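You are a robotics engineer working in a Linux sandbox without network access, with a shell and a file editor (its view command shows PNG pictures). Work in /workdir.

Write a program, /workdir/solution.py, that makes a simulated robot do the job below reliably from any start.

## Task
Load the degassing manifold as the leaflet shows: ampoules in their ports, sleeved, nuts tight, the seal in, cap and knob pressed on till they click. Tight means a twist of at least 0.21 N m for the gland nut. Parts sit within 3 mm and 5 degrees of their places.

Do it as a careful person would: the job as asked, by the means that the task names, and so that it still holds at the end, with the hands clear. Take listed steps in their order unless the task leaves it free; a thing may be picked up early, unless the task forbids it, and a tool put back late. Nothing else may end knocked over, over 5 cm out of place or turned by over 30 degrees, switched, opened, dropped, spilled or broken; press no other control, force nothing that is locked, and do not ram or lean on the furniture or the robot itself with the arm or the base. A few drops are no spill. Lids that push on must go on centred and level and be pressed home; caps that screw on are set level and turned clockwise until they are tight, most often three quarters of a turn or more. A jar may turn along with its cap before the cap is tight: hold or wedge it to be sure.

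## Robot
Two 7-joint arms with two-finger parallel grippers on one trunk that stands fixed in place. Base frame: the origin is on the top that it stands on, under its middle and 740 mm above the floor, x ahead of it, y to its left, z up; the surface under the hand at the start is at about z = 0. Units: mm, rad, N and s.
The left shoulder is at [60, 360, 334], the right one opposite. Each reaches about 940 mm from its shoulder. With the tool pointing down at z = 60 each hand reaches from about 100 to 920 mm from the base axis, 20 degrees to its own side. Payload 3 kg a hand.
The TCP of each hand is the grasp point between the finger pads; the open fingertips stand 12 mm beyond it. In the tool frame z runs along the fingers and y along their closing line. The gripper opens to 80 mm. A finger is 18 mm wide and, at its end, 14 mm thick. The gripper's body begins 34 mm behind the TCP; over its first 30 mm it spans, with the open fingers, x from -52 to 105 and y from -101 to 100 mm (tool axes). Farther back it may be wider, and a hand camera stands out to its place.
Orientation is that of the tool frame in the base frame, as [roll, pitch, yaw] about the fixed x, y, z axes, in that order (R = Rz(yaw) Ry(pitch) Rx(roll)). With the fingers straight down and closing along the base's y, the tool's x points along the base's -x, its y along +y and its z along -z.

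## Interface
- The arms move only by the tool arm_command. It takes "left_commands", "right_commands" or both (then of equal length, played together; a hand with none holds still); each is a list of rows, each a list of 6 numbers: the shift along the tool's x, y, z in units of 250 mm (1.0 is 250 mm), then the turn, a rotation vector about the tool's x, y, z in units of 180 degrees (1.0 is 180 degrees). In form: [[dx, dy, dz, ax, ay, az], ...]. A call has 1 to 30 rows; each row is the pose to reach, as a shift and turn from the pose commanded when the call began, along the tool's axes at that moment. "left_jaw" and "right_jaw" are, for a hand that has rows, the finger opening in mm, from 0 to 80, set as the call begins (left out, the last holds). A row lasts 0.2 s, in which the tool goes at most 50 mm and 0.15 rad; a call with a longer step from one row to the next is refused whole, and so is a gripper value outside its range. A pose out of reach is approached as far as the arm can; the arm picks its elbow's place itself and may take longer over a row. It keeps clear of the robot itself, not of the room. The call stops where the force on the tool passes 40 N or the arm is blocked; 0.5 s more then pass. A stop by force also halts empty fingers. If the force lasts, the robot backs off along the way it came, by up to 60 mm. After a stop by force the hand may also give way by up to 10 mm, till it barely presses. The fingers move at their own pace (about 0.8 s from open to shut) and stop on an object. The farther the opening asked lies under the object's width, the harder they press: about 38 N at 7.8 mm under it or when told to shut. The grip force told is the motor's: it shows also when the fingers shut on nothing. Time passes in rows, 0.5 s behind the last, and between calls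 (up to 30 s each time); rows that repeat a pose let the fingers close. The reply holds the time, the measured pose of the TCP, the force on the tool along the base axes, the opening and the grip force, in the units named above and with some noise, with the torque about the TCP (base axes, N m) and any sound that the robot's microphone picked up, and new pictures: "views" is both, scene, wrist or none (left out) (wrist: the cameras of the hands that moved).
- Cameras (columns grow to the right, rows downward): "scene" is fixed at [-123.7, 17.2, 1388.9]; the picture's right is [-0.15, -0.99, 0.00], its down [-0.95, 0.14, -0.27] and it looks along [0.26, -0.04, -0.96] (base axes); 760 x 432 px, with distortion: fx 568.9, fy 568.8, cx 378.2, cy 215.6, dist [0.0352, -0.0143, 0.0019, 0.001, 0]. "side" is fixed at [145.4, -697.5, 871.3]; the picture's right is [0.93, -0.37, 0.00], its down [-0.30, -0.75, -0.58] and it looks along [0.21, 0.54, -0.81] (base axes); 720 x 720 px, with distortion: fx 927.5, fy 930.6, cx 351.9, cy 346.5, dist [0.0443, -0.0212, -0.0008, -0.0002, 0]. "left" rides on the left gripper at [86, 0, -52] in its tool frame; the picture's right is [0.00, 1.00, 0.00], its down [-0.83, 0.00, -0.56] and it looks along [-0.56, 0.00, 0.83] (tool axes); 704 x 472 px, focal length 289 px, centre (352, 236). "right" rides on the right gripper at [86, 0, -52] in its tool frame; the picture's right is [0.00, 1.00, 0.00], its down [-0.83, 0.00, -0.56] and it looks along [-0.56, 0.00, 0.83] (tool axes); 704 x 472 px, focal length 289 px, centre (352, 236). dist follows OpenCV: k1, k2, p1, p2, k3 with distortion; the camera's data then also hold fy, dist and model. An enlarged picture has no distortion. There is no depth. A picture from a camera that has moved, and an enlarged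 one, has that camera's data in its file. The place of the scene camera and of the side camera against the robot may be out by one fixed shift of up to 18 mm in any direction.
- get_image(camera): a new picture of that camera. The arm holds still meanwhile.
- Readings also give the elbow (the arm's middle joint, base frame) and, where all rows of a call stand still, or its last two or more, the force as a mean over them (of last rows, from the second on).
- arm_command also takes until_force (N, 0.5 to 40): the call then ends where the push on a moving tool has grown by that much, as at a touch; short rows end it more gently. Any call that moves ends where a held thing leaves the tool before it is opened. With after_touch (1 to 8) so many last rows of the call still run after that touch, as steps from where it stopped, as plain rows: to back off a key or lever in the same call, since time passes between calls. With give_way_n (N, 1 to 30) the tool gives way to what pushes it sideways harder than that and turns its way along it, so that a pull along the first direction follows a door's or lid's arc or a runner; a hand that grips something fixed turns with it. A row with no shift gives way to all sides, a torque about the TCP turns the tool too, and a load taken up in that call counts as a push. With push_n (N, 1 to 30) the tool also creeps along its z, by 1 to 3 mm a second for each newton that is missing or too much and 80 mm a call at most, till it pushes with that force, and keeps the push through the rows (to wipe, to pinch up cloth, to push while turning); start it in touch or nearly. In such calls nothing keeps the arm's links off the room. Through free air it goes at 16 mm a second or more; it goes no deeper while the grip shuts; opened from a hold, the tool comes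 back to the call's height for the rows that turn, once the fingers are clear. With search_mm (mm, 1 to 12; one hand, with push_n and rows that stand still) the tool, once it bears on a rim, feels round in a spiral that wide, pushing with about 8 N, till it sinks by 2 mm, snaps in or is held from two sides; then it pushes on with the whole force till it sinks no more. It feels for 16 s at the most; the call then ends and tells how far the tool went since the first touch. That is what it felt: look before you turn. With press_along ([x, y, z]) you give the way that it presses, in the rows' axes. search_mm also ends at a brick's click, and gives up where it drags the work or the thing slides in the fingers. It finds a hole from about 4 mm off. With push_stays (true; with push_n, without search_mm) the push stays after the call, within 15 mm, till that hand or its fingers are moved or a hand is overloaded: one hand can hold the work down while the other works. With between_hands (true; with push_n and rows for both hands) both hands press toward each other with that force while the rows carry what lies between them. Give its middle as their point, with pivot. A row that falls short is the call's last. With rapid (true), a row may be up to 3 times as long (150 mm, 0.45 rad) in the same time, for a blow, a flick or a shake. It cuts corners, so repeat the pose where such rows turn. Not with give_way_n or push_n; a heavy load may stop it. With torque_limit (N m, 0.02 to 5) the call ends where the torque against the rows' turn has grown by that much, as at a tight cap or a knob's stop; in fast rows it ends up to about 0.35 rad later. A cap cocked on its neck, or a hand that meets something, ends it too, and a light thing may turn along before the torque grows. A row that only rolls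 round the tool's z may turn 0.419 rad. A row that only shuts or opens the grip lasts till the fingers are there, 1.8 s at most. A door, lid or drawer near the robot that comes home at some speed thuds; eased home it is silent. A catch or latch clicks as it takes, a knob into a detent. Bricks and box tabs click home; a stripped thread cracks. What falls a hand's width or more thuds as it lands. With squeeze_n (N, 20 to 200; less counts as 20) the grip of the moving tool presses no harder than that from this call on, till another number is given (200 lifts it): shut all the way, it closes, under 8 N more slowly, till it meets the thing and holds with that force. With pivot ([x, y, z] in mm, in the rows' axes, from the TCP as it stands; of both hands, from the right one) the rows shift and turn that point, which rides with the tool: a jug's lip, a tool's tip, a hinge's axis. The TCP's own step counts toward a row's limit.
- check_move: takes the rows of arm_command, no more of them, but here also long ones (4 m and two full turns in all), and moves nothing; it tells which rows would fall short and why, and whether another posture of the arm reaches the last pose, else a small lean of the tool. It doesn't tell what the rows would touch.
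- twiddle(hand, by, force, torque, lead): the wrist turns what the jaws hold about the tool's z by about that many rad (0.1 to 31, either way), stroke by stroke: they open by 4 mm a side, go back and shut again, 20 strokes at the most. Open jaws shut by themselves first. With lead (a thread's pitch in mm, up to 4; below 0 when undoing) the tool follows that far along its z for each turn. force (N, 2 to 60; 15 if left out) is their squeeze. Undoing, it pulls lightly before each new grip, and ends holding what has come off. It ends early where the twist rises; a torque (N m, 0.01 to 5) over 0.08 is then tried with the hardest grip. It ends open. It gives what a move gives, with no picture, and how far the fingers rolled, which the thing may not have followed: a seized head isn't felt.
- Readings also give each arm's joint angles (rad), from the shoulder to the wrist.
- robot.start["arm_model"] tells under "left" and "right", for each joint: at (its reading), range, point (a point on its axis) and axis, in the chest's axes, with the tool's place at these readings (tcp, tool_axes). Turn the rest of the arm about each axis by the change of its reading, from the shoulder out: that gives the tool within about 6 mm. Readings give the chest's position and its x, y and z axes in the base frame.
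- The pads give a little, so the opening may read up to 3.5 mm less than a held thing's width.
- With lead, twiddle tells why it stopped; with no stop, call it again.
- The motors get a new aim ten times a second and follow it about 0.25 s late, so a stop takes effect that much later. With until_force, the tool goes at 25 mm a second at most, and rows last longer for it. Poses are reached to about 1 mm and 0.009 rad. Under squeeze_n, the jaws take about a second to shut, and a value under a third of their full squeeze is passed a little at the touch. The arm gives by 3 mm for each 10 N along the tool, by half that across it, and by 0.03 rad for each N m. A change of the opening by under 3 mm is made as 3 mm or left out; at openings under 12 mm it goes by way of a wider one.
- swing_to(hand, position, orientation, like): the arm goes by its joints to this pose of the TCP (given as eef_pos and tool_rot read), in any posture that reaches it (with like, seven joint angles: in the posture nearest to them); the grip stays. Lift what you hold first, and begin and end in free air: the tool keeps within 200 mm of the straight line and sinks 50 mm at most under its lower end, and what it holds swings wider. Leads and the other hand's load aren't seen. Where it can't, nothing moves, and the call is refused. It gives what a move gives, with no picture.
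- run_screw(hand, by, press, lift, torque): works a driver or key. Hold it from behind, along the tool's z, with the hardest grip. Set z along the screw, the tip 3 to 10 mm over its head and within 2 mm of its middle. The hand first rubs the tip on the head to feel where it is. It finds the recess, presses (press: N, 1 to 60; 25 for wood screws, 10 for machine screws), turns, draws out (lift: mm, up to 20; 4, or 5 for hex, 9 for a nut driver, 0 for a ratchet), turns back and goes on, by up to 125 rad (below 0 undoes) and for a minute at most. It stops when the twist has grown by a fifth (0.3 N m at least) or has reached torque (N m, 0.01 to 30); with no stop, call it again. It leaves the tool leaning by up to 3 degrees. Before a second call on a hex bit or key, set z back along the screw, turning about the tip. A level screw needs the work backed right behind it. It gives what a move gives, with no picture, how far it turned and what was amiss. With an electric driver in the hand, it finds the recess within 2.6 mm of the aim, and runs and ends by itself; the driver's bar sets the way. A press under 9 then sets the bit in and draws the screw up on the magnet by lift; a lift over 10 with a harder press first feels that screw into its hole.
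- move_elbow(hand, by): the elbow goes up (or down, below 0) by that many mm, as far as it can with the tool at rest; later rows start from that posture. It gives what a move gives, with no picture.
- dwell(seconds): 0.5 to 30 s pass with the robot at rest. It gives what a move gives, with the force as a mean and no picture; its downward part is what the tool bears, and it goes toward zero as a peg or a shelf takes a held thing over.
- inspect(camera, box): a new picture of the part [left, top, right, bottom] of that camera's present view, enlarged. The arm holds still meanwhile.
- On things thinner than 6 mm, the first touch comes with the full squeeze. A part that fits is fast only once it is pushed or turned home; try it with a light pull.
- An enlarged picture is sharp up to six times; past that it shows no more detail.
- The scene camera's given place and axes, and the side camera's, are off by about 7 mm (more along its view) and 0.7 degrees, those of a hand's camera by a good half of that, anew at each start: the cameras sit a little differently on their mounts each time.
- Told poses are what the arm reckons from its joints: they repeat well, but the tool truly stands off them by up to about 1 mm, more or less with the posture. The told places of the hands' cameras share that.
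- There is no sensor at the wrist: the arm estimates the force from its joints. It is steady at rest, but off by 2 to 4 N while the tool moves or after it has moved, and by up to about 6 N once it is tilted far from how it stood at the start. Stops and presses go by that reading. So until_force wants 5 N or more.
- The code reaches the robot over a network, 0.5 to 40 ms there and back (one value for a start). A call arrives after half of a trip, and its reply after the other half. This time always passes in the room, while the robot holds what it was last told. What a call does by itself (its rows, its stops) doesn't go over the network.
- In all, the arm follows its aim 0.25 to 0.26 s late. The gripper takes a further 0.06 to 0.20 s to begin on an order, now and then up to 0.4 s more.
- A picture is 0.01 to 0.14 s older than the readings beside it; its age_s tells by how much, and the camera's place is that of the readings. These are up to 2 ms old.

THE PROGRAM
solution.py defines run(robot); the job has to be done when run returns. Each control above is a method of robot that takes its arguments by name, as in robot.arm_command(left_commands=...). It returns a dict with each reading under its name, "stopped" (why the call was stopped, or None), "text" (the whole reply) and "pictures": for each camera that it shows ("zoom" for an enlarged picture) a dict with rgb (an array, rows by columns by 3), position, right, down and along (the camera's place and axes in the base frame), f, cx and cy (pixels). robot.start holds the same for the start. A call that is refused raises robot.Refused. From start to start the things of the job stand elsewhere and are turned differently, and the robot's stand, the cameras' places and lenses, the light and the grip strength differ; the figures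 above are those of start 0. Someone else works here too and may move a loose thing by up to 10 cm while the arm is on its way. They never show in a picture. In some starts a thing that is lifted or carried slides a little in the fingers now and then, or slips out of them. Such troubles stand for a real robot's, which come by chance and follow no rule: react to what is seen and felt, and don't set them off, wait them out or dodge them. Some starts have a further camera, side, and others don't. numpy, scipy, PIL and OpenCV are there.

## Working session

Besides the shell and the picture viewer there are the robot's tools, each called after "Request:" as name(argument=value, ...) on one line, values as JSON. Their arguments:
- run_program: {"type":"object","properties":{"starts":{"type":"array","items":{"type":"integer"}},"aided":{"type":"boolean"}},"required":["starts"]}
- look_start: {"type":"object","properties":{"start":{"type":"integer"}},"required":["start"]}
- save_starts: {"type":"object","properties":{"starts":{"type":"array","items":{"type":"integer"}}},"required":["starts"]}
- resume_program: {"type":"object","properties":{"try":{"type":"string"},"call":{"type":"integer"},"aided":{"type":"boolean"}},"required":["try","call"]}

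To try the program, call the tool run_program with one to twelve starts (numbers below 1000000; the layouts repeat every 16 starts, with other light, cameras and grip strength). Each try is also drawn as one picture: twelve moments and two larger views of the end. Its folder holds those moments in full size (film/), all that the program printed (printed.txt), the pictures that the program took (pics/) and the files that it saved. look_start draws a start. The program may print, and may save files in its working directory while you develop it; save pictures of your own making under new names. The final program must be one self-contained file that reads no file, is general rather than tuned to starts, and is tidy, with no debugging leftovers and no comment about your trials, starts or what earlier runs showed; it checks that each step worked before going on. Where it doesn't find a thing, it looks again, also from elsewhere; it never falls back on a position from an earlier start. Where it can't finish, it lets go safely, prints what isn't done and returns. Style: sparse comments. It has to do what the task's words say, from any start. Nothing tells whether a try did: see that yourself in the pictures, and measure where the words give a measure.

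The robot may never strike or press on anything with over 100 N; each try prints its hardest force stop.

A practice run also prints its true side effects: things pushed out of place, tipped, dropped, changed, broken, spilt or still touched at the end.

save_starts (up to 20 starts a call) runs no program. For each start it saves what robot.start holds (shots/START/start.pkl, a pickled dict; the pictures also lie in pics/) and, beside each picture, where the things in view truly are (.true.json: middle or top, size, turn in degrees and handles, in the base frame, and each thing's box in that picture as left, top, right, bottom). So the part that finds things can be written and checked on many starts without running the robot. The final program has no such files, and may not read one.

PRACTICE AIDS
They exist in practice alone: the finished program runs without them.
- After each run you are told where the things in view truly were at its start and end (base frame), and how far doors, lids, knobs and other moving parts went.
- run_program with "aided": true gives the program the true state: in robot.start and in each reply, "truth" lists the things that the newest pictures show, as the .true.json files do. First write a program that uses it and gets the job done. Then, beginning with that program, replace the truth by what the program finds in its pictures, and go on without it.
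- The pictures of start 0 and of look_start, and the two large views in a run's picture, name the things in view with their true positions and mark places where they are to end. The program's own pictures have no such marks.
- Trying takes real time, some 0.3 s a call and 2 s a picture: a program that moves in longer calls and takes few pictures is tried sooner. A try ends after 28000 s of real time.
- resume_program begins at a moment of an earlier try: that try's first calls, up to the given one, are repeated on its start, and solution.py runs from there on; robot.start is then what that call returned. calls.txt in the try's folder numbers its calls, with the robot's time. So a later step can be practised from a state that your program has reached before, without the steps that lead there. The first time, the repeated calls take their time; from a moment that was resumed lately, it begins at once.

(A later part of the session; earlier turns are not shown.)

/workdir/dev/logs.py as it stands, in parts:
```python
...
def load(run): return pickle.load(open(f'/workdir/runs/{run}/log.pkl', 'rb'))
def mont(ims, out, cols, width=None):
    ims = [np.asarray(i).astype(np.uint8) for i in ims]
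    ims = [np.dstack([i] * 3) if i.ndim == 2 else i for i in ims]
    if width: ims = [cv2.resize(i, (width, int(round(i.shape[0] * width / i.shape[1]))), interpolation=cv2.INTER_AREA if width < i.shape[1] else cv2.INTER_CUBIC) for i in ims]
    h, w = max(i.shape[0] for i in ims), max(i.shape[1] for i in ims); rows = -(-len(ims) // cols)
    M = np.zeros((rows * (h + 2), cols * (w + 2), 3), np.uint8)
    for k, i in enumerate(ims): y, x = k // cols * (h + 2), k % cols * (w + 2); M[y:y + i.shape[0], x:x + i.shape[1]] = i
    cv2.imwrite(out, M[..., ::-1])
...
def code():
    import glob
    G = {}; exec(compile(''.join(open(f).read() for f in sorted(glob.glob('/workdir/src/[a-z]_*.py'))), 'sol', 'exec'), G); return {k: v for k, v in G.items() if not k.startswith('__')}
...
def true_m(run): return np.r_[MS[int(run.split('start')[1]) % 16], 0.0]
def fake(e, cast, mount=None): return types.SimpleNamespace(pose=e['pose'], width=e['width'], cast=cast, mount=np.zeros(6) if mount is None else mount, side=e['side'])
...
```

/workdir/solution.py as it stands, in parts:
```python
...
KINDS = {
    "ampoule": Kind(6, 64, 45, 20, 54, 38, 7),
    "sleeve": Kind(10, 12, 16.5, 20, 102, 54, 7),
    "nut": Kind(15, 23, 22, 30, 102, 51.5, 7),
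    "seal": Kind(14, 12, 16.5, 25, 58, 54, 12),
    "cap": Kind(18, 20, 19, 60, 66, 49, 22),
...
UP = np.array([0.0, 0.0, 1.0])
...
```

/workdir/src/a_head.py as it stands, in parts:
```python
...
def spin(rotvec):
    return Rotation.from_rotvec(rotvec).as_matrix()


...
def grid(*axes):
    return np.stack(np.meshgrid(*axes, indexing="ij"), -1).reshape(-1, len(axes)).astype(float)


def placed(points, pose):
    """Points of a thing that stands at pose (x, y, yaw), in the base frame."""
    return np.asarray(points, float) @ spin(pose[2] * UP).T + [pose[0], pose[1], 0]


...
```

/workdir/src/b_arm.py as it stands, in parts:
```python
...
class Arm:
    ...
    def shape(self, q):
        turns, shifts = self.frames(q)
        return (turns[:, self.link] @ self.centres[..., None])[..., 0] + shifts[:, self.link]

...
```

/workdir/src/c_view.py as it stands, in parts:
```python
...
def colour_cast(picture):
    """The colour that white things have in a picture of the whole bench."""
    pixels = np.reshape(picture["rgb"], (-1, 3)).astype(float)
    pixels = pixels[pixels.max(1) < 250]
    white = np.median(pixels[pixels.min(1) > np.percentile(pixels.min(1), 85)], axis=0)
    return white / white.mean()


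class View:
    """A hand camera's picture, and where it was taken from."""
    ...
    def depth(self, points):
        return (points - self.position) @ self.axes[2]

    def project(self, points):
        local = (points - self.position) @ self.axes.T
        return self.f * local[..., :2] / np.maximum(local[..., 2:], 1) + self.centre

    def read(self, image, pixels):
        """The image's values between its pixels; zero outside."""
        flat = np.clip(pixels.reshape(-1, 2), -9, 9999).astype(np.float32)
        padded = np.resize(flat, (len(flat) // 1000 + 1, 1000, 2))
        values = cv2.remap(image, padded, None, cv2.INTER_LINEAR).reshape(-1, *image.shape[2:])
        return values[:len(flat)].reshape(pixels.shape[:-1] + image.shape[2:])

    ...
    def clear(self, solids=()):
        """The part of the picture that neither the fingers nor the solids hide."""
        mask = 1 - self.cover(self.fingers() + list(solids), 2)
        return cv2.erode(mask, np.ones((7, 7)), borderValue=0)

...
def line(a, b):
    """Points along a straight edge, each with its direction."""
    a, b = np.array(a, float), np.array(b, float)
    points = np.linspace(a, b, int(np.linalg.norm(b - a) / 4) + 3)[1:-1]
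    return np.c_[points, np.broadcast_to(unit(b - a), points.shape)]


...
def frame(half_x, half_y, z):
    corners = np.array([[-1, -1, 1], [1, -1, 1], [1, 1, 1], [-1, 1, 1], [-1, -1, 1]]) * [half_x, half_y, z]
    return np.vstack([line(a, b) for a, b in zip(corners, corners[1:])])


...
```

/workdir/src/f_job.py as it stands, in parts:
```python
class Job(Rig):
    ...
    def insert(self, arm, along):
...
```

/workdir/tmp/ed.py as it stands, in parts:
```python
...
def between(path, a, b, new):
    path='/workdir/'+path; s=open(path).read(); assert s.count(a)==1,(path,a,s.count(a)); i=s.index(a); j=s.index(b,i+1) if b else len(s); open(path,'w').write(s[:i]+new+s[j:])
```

View /workdir/tmp/a.png

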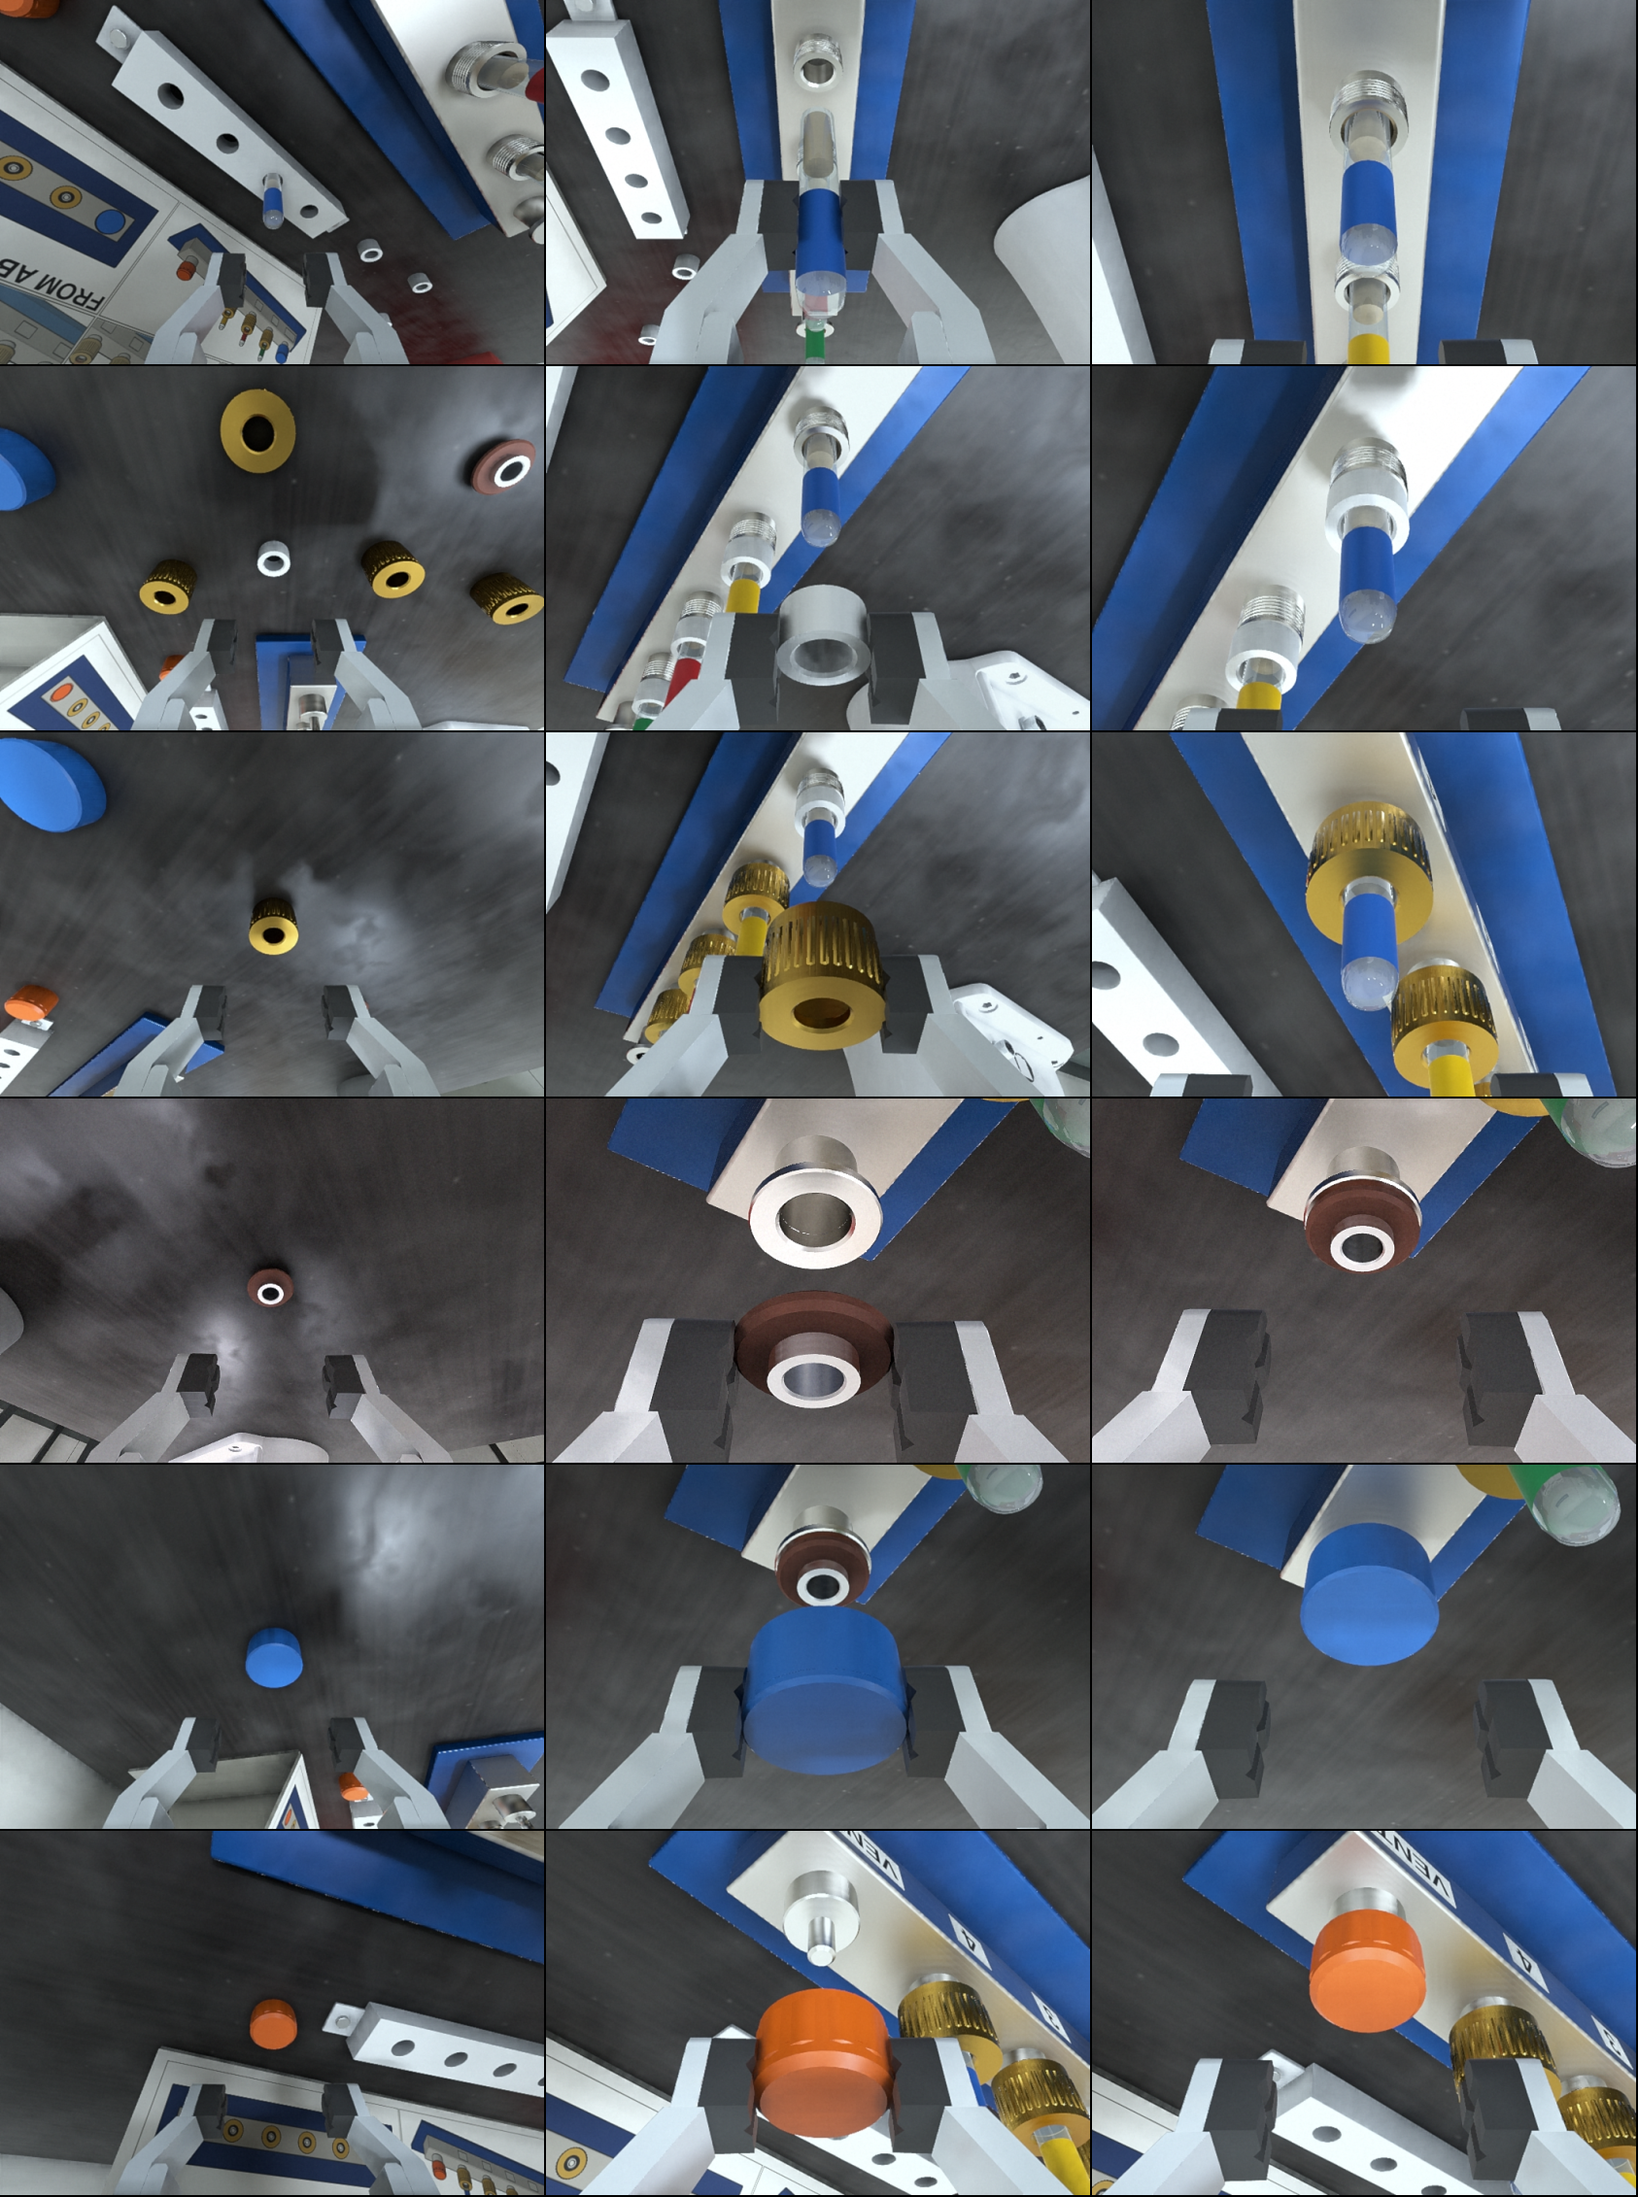

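```bash
cd /workdir && cat > tmp/m3.py <<'E'
import sys; sys.path.insert(0,'/workdir/dev'); from logs import *; globals().update(code())
cal=pickle.load(open('/tmp/cal.pkl','rb'))
ims=[]
for r in RUNS:
    L=load(r)
    for i,e in enumerate(L):
        for t in e['truth']:
            if t['tilt']>10 and any(k in t['name'] for k in ('nut','sleeve','cap','knob','port seal','ampoule')) and t['foot_top_z'][0]<12:
                cast,vals=cal[r,e['side']]; v=View(e['pic'],fake(e,cast,vals[:6]))
                p=v.project(np.array(t['centre'])); d=v.depth(np.array(t['centre'])); s=v.f/d
                print(r,i,e['by'],t['name'],t['centre'],t['tilt'],t['yaw'],p,round(s,2))
                h=int(40*s); im=cv2.getRectSubPix(np.asarray(e['pic']['rgb']),(2*h,2*h),tuple(map(float,p)))
                ims.append(im)
mont(ims[:40],'/workdir/tmp/a.png',8,200)
E
python3 tmp/m3.py
```

```text
019_start20 45 recover gland nut [506.0, 373.0, 15.0] 90 -19.0 [312.64 233.87] 1.54
019_start20 46 approach gland nut [506.0, 373.0, 15.0] 90 -19.0 [ -40246.05 -164368.59] -1.21Traceback (most recent call last):
  File "/workdir/tmp/m3.py", line 12, in <module>
    h=int(40*s); im=cv2.getRectSubPix(np.asarray(e['pic']['rgb']),(2*h,2*h),tuple(map(float,p)))
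                    ~~~~~~~~~~~~~~~~~^^^^^^^^^^^^^^^^^^^^^^^^^^^^^^^^^^^^^^^^^^^^^^^^^^^^^^^^^^^
cv2.error: OpenCV(4.12.0) /io/opencv/modules/core/src/matrix.cpp:246: error: (-215:Assertion failed) s >= 0 in function 'setSize'
```

View /workdir/tmp/a.png

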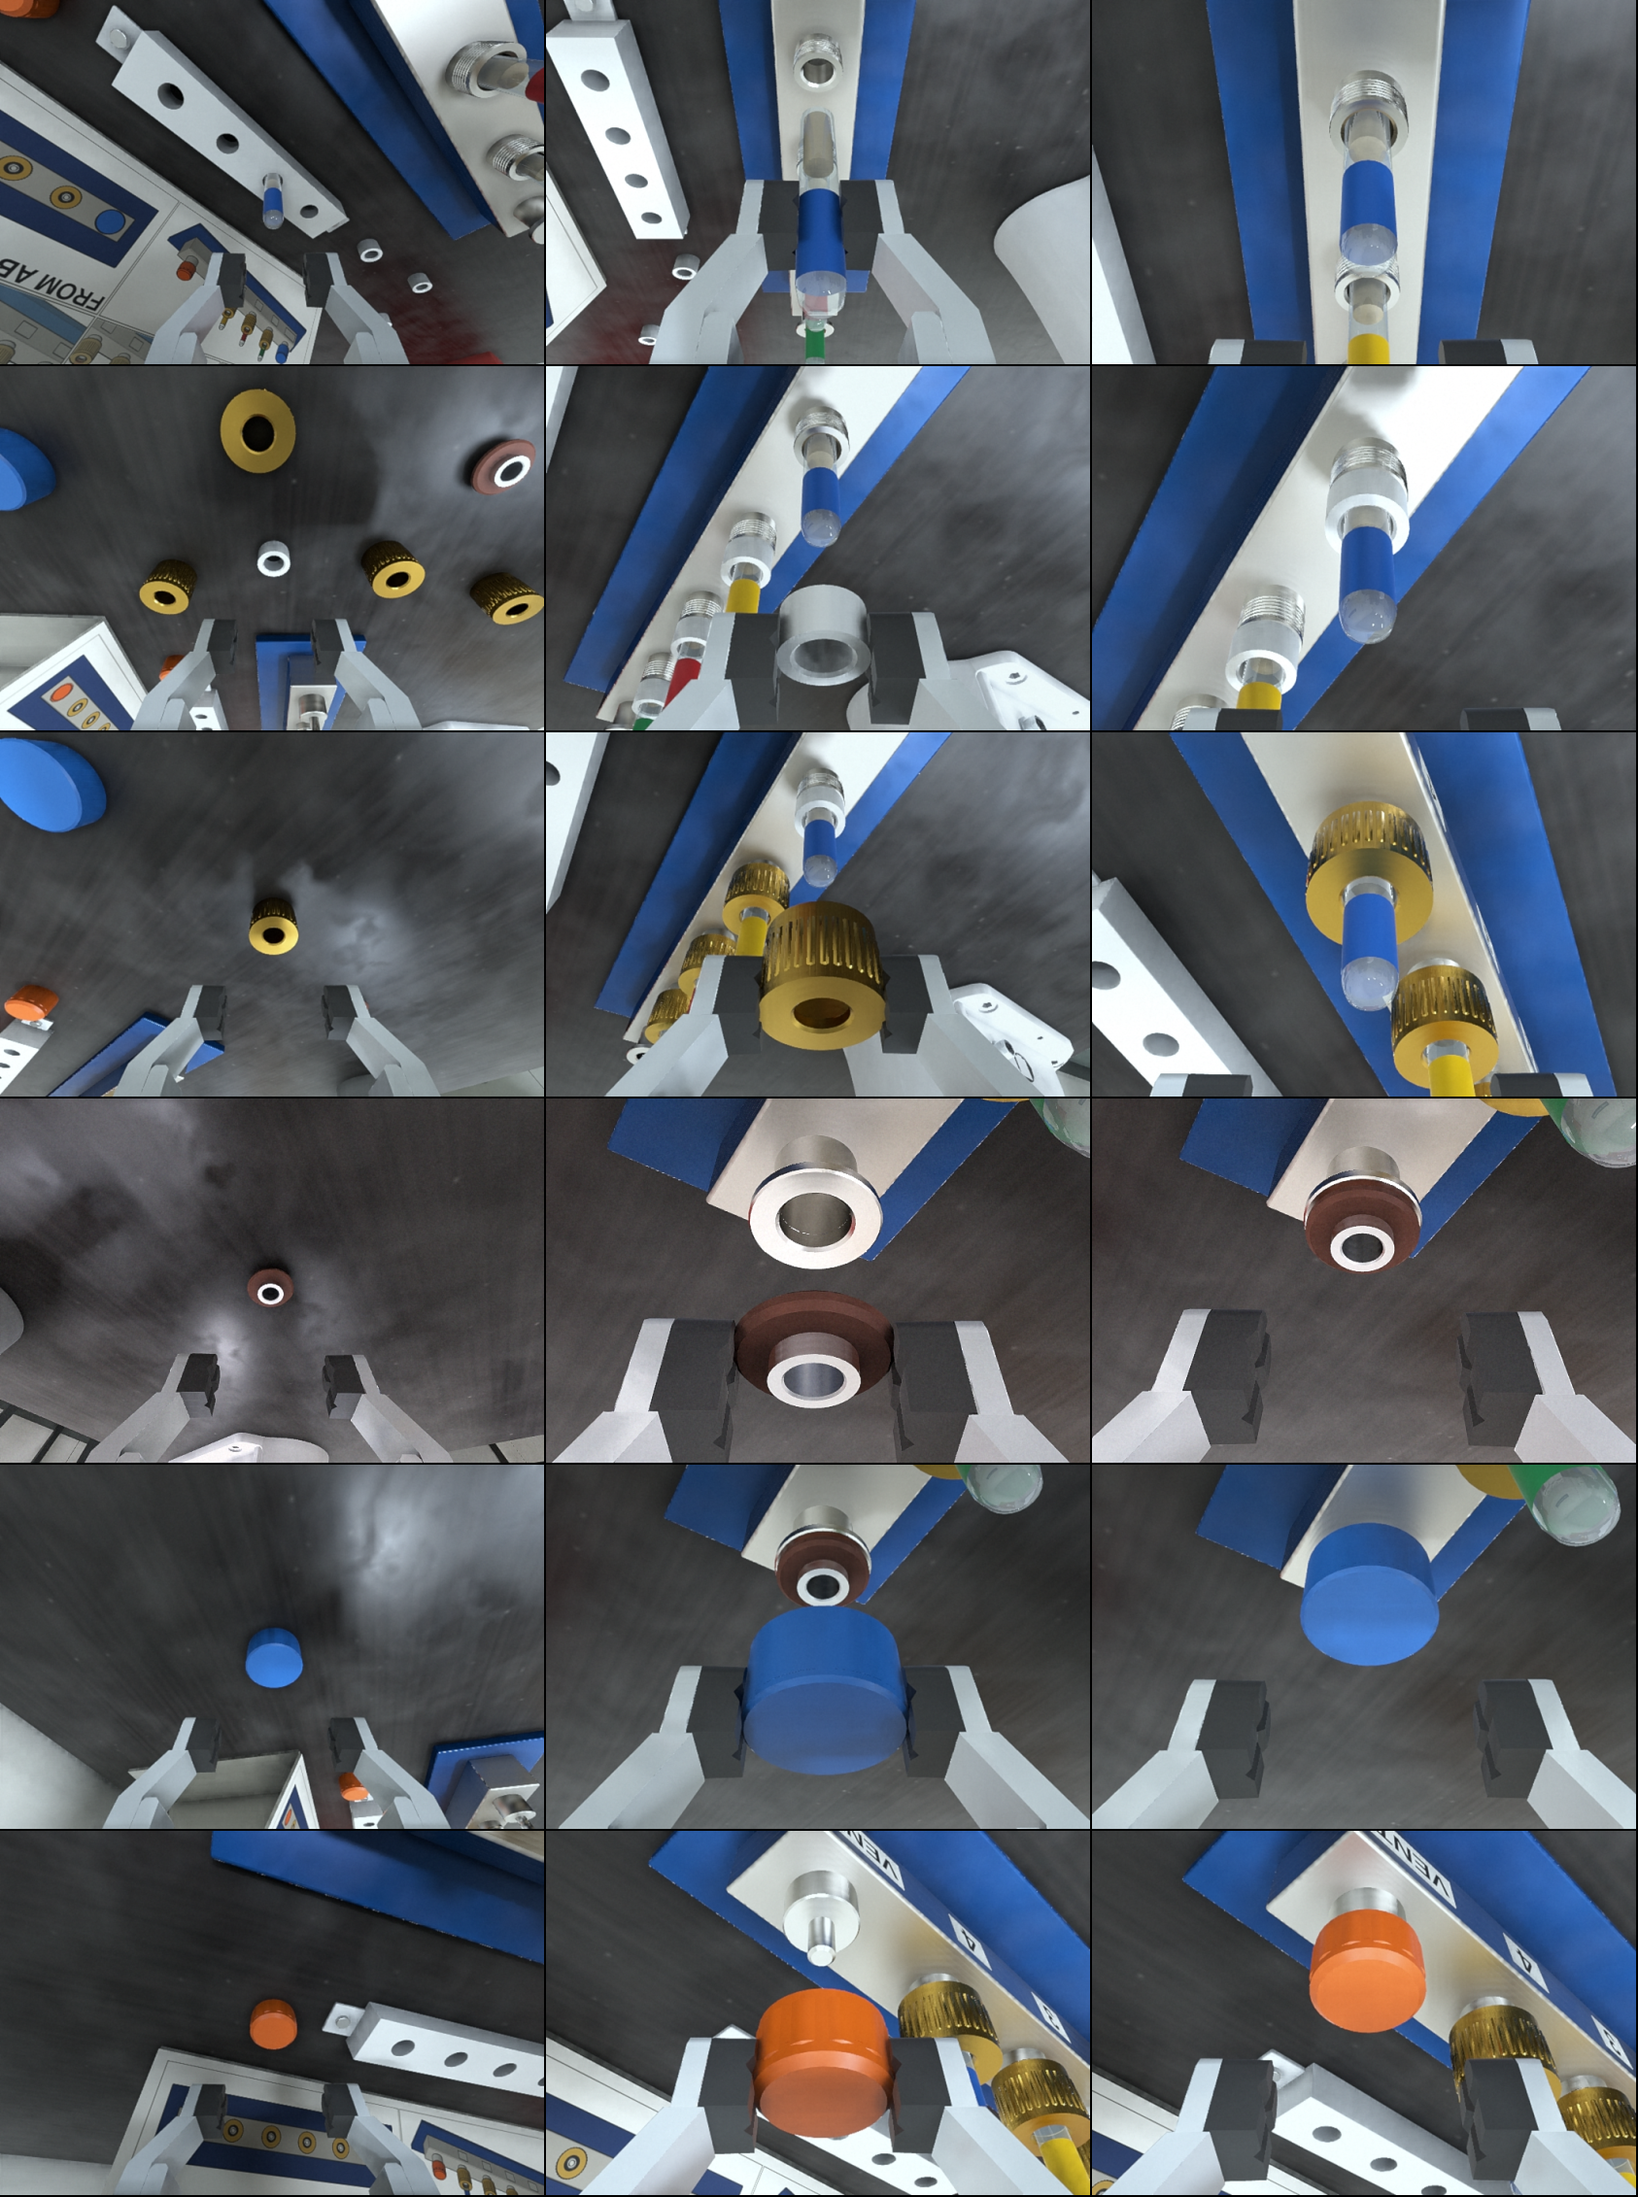

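```bash
cd /workdir && sed -i 's/^                print(r,i,e/                if d<30 or not (10<p[0]<694 and 10<p[1]<462): continue\n                print(r,i,e/' tmp/m3.py && python3 tmp/m3.py
```

```text
019_start20 45 recover gland nut [506.0, 373.0, 15.0] 90 -19.0 [312.64 233.87] 1.54
019_start21 46 recover gland nut [340.0, -88.0, 12.0] 180 89.0 [383.27  37.11] 1.54
019_start21 48 insert gland nut [340.0, -88.0, 12.0] 180 89.0 [358.02 348.21] 1.64
019_start21 50 recover gland nut [340.0, -88.0, 12.0] 180 89.0 [480.23 305.99] 0.93
019_start21 51 recover gland nut [340.0, -88.0, 12.0] 180 89.0 [468.48 280.26] 0.84
019_start21 52 recover gland nut [340.0, -88.0, 12.0] 180 89.0 [458.15 259.23] 0.77
019_start21 53 recover gland nut [340.0, -88.0, 12.0] 180 89.0 [449.64 241.42] 0.7
019_start21 54 recover gland nut [340.0, -88.0, 12.0] 180 89.0 [442.36 226.27] 0.65
019_start21 55 recover gland nut [340.0, -88.0, 12.0] 180 89.0 [435.6  213.69] 0.61
019_start30 14 recover gland nut [381.0, -502.0, 15.0] 90 77.0 [360.49 224.77] 1.57
019_start30 16 approach gland nut [381.0, -502.0, 15.0] 90 77.0 [423.21 443.98] 0.91
019_start30 17 insert gland nut [381.0, -502.0, 15.0] 90 77.0 [536.7  439.89] 1.23
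019_start30 20 insert gland nut [381.0, -502.0, 15.0] 90 77.0 [647.26 376.01] 1.44
019_start30 22 approach gland nut [381.0, -502.0, 15.0] 90 77.0 [406.1  429.59] 0.97
019_start30 23 insert gland nut [381.0, -502.0, 15.0] 90 77.0 [524.61 367.65] 1.49
019_start30 25 approach gland nut [381.0, -502.0, 15.0] 90 77.0 [434.91 459.42] 0.85
019_start30 26 insert gland nut [381.0, -502.0, 15.0] 90 77.0 [605.59 284.08] 1.75
019_start30 38 insert gland nut [381.0, -502.0, 15.0] 90 77.0 [680.12 407.54] 1.85
019_start30 41 insert gland nut [381.0, -502.0, 15.0] 90 77.0 [645.31 345.64] 2.04
019_start30 47 insert gland nut [381.0, -502.0, 15.0] 90 77.0 [416.3  459.28] 1.36
019_start30 51 insert gland nut [381.0, -502.0, 15.0] 90 77.0 [527.95 396.48] 1.53
019_start30 53 recover gland nut [381.0, -502.0, 15.0] 90 77.0 [ 80.14 265.04] 1.05
019_start30 54 recover gland nut [381.0, -502.0, 15.0] 90 77.0 [110.07 240.78] 0.93
019_start30 55 recover gland nut [381.0, -502.0, 15.0] 90 77.0 [133.16 221.34] 0.84
019_start30 56 recover gland nut [381.0, -502.0, 15.0] 90 77.0 [152.24 205.41] 0.77
```

View /workdir/tmp/a.png

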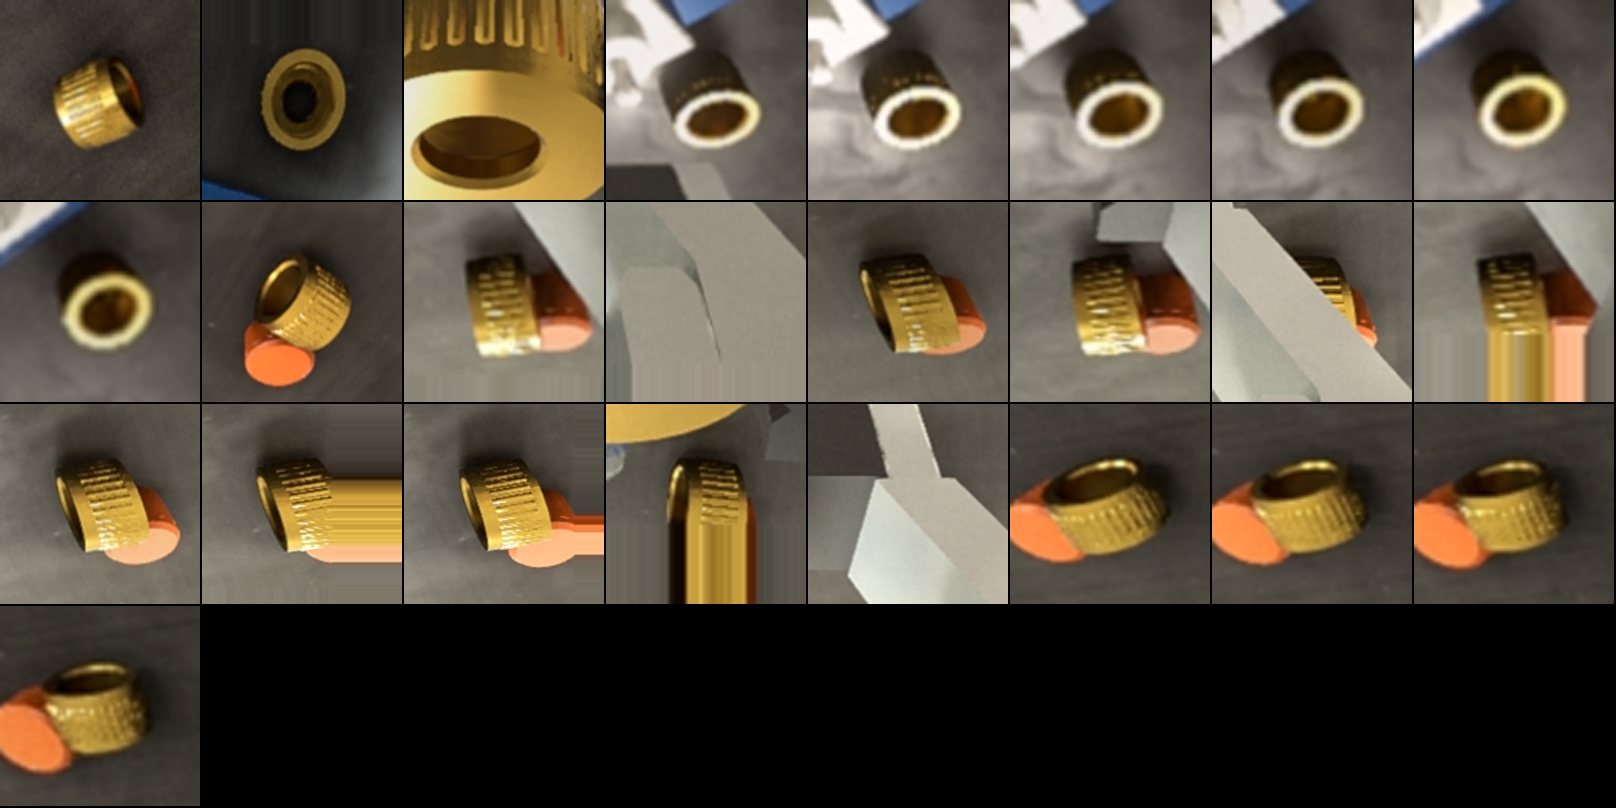

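```bash
cd /workdir && cat > tmp/v2.py <<'E'
import sys; sys.path.insert(0,'/workdir/dev'); from logs import *; globals().update(code())
import time
def border(half_x, half_y, z, step=25):
    return frame(half_x, half_y, z)[::max(1, step // 4), :3]
def find_pattern(views, pattern, xs, ys, yaws):
    """The pose (x, y, yaw) at which the pattern, a list of (colour, points, weight), fits the views best, and how well."""
    def fit(poses):
        total = 0
        turn = spin(np.outer(poses[:, 2], UP)).transpose(0, 2, 1)
        for colour, points, weight in pattern:
            points = np.float32(points @ turn + (poses * [1, 1, 0])[:, None])
            seen = sum(v.read(np.dstack([v.colour(colour) * v.clear(), v.clear()]), v.project(points)) for v in views).sum(1)
            total = total + weight * (seen[:, 0] + 0.25 * (weight < 0) * points.shape[1]) / (seen[:, 1] + 0.25 * points.shape[1])
        return total
    poses = grid(xs, ys, yaws)
    for step in (5, 2, 1):
        best = poses[np.argmax(fit(poses))]
        poses = best + grid(*[np.arange(-3, 4)] * 3) * step * [1, 1, 0.006]
    scores = fit(poses)
    return poses[np.argmax(scores)], scores.max()
for r in RUNS:
    L=load(r); M=true_m(r)
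    V=[View(e['pic'],fake(e,colour_cast(e['pic']))) for e in L[:2]]
    t=time.time()
    yaws=np.linspace(-0.6,0.6,13)
    m,sm=find_pattern(V,[('blue',border(40,190,10),1),('blue',border(60,210,0),-1),('white',line([0,-170,38],[0,170,38])[::6,:3],0.5)],np.arange(150,601,12),np.arange(-400,401,12),yaws)
    k,sk=find_pattern(V,[('white',border(10,74,25,12),1),('white',np.vstack([grid([-30,30],np.linspace(-80,80,9),[10]),grid([-10,0,10],[-120,120],[0])]),-1),('blue',border(30,100,10),-1)],np.arange(150,651,8),m[1]+np.arange(-200,201,8),m[2]+yaws[3:-3])
    face=lambda y,z: grid([0],y,z)@[[1,0,0],[0,1,0],[.51,0,1]]
    ys=np.linspace(-200,200,11); zs=np.linspace(20,180,5)
    l,sl=find_pattern(V,[('white',np.vstack([face(ys,[8]),face([-204,204],zs)]),1),('white',np.vstack([face(ys,[0])-[10,0,0],face([-220,220],zs)]),-1)],m[0]+np.arange(80,351,8),m[1]+np.arange(-200,201,8),yaws[3:-3])
    T=[t_ for e in L for t_ in e['truth'] if 'leaflet' in t_['name']][0]; yaw=np.radians(T['yaw']+90); lt=np.r_[placed([-96,0,0],[*T['centre'][:2],yaw])[:2],yaw]
    print(r,(m-M)*[1,1,1000],round(sm,2),(k-M-[120,0,0])*[1,1,1000],round(sk,2),(l-lt)*[1,1,1000],round(sl,2),lt-M,round(time.time()-t,1))
E
python3 tmp/v2.py
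```

```text
015_start0 [  2. -10.   0.] 1.12 [  2.  -5. -12.] 0.59 [  3.99  -8.68 -12.55] 0.72 [188.01   8.68  -0.02] 0.7
015_start3 [6. 7. 6.] 1.1 [  4.  12. -12.] 0.55 [-1.  4. 12.] 0.66 [198.   0.   0.] 0.7
015_start8 [3. 3. 0.] 1.12 [ 1.  5. 30.] 0.6 [ 0.77 -1.7  23.81] 0.68 [181.23  90.7   -0.07] 0.7
015_start12 [2. 1. 0.] 1.09 [ 3.  0. 12.] 0.57 [ 5.94 -5.65  7.09] 0.65 [173.06 -57.35   0.03] 0.7
019_start17 [-6. -3. -6.] 1.14 [ 0. -1.  0.] 0.63 [ 1. -8.  0.] 0.66 [198.   0.   0.] 0.7
019_start18 [1. 3. 0.] 1.14 [ -1.   4. -24.] 0.64 [ 1.99  1.32 -6.55] 0.65 [161.01  98.68  -0.02] 0.7
019_start20 [-3. -6.  0.] 1.14 [  0.   1. -24.] 0.61 [ 3. -6. 12.] 0.69 [198.   0.   0.] 0.6
019_start21 [6. 2. 0.] 1.1 [  3.   3. -24.] 0.58 [ 3. -5. 24.] 0.6 [198.   0.   0.] 0.6
019_start22 [ 5. -6.  6.] 1.13 [ 5. -5.  6.] 0.52 [ 4. -5. 12.] 0.66 [198. -12.   0.] 0.7
019_start23 [-6.  8.  6.] 1.1 [ 0.  7. 18.] 0.61 [-4.  9.  6.] 0.62 [194. -53.   0.] 0.6
019_start25 [ -4. -10.   0.] 1.12 [ 2.  1. 18.] 0.6 [ -2.13  -5.02 -17.64] 0.66 [189.13 -14.98  -0.05] 0.6
019_start26 [ -3.  -3. -24.] 1.16 [ -1. -10.  48.] 0.64 [  1.77   0.3  -12.19] 0.68 [185.23 -78.3   -0.07] 0.6
019_start28 [-3.  2. 12.] 1.08 [ 5. -4. -0.] 0.58 [2.94 4.35 1.09] 0.64 [173.06 -57.35   0.03] 0.6
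019_start29 [-5. -1. -6.] 1.13 [  1.   3. -18.] 0.6 [ 3.87 -3.02 16.36] 0.68 [186.13  77.02  -0.05] 0.6
019_start30 [ 6.  0. 30.] 1.1 [ 8.  1. 36.] 0.59 [4. 8. 6.] 0.6 [198.   0.   0.] 0.7Traceback (most recent call last):
  File "/workdir/tmp/v2.py", line 31, in <module>
    T=[t_ for e in L for t_ in e['truth'] if 'leaflet' in t_['name']][0]; yaw=np.radians(T['yaw']+90); lt=np.r_[placed([-96,0,0],[*T['centre'][:2],yaw])[:2],yaw]
      ~~~~~~~~~~~~~~~~~~~~~~~~~~~~~~~~~~~~~~~~~~~~~~~~~~~~~~~~~~~~~~~^^^
IndexError: list index out of range
```

```bash
cd /workdir && cat > tmp/v3.py <<'E'
import sys; sys.path.insert(0,'/workdir/dev'); from logs import *; globals().update(code())
cal=pickle.load(open('/tmp/cal.pkl','rb'))
r=sys.argv[1]; L=load(r); ims=[]
for k in ('ampoule','sleeve','nut','seal','cap','knob'):
    e=[e for e in L if e['step'] and e['step'][0]==k and e['held']][-1]
    cast,vals=cal[r,e['side']]; v=View(e['pic'],fake(e,cast,vals[:6]))
    foot=e['pose'][0]+e['pose'][1]@e['held'][2]; c=foot+KINDS[k].height/2*UP
    p=v.project(c); s=v.f/v.depth(c); h=int((34 if k=='ampoule' else 22)*s)
    ims.append(cv2.getRectSubPix(np.asarray(e['pic']['rgb']),(2*h,2*h),tuple(map(float,p))))
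mont([255*(i/255.)**0.7 for i in ims],'/workdir/tmp/a.png',3,520)
E
python3 tmp/v3.py 019_start25
```

```text
(no output)
```

View /workdir/tmp/a.png

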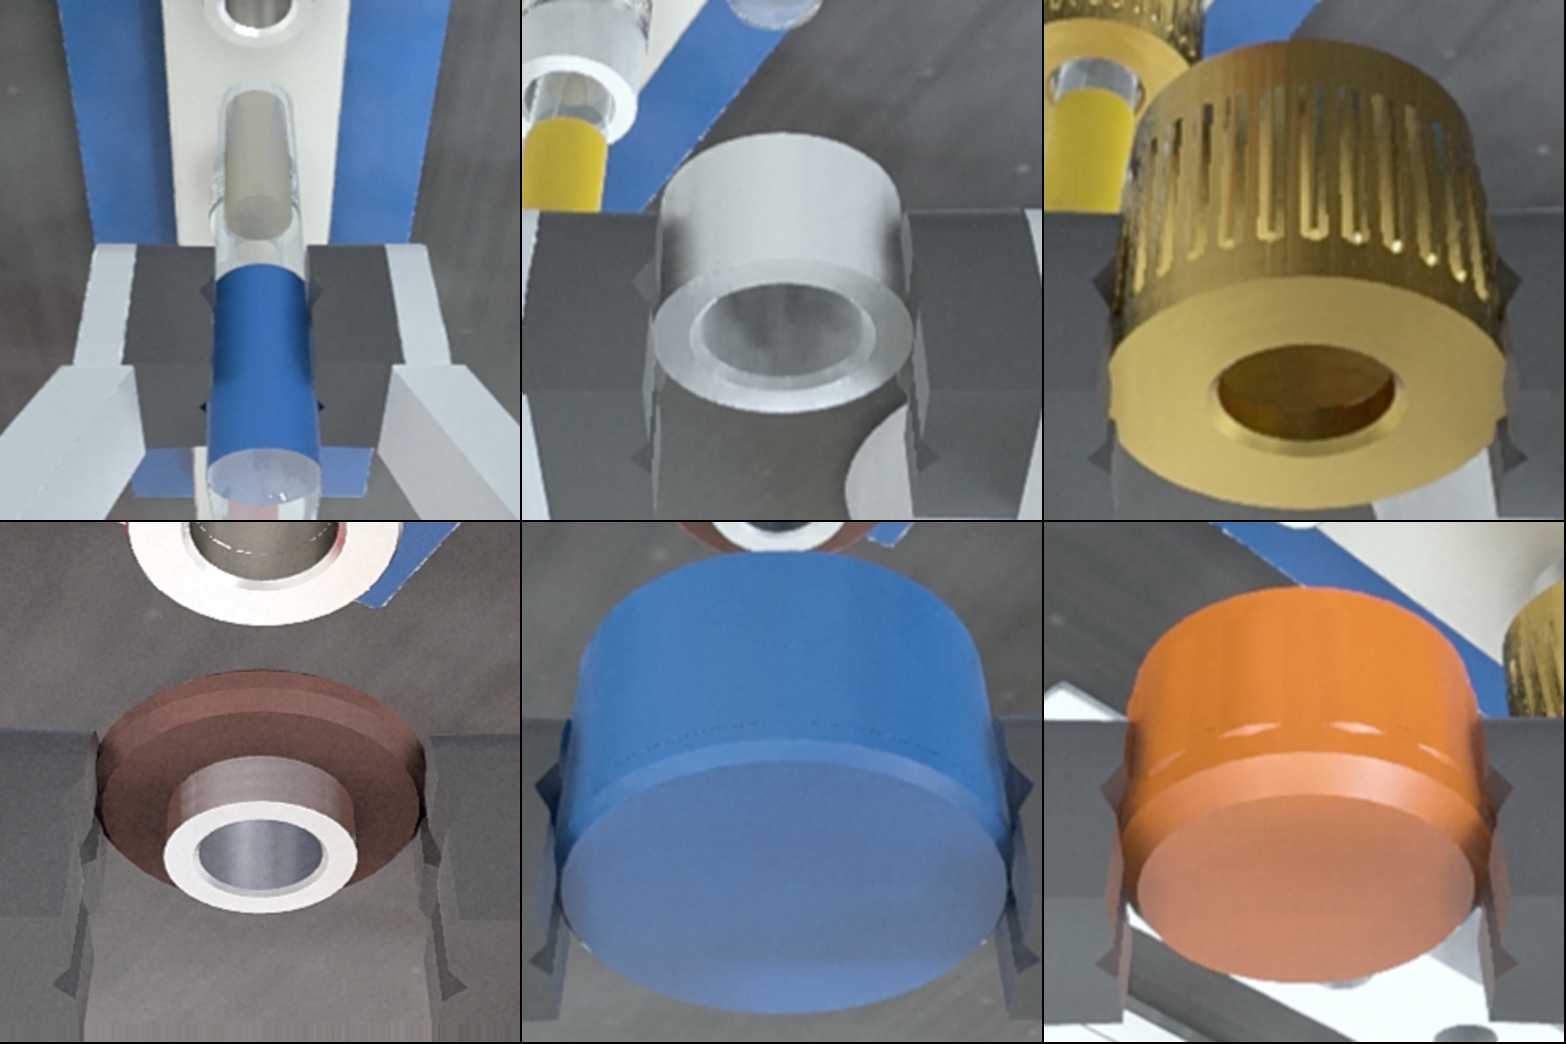

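```bash
cd /workdir && cp -r src /tmp/src_v1 && cat > tmp/e1.py <<'E'
from ed import *
between('src/a_head.py','# Sizes in mm.','# Places along','''# Sizes in mm. grip: TCP over the part's foot; entry and seat: its foot as it meets its place and when home.
Kind = namedtuple("Kind", "count colour radius height grip squeeze entry seat push")
KINDS = {
    "ampoule": Kind(4, None, 6, 64, 45, 20, 54, 38, 7),
    "sleeve": Kind(4, "white", 10, 12, 15.5, 20, 102, 54, 7),
    "nut": Kind(4, "brass", 15, 23, 18.5, 30, 102, 51.5, 7),
    "seal": Kind(1, "brown", 14, 12, 16.5, 25, 58, 54, 12),
    "cap": Kind(1, "blue", 18, 20, 15, 60, 66, 49, 22),
    "knob": Kind(1, "orange", 15, 18, 15, 60, 66, 54, 24),
}
# What shows of each kind, as radius and height from its foot up. Of an ampoule, that is its band.
PROFILES = {
    "ampoule": [(6, 34), (6, 54)],
    "sleeve": [(6.5, 0), (10, 0), (10, 12), (6.5, 12)],
    "nut": [(10.8, 0), (15, 0), (15, 23), (6.7, 23)],
    "seal": [(14, 5), (14, 7), (13, 8), (7.5, 8), (7.5, 12), (4.9, 12)],
    "cap": [(15.5, 0), (18, 0), (18, 19), (17, 20), (0, 20)],
    "knob": [(4.5, 0), (15, 0), (15, 16), (13, 18), (0, 18)],
}
''')
E
cd tmp && python3 e1.py && cd .. && sed -n 1,50p src/a_head.py | tail -32; cat tmp/ed.py
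```

```text
    "knob": Kind(1, "orange", 15, 18, 15, 60, 66, 54, 24),
}
# What shows of each kind, as radius and height from its foot up. Of an ampoule, that is its band.
PROFILES = {
    "ampoule": [(6, 34), (6, 54)],
    "sleeve": [(6.5, 0), (10, 0), (10, 12), (6.5, 12)],
    "nut": [(10.8, 0), (15, 0), (15, 23), (6.7, 23)],
    "seal": [(14, 5), (14, 7), (13, 8), (7.5, 8), (7.5, 12), (4.9, 12)],
    "cap": [(15.5, 0), (18, 0), (18, 19), (17, 20), (0, 20)],
    "knob": [(4.5, 0), (15, 0), (15, 16), (13, 18), (0, 18)],
}
# Places along the manifold, from its middle.
PORTS = (93, 31, -31, -93)
GAUGE, VENT = 155, -155
LEAFLET_COLOURS = ("green", "red", "yellow", "blue")
UP = np.array([0.0, 0.0, 1.0])
CAMERA_PLACE = np.array([86.4, 0, -51.5])
CAMERA_AXES = np.array([[0, 1, 0], [-0.8274, 0, -0.5616], [-0.5616, 0, 0.8274]])


class Mishap(Exception):
    """A step did not work and may be tried again."""


@dataclass(eq=False)
class Part:
    kind: str
    foot: np.ndarray
    colour: str = None


def unit(v):
def sub(path, a, b):
    path='/workdir/'+path; s=open(path).read(); assert s.count(a)==1,(path,a,s.count(a)); open(path,'w').write(s.replace(a,b))
def between(path, a, b, new):
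    path='/workdir/'+path; s=open(path).read(); assert s.count(a)==1,(path,a,s.count(a)); i=s.index(a); j=s.index(b,i+1) if b else len(s); open(path,'w').write(s[:i]+new+s[j:])
```

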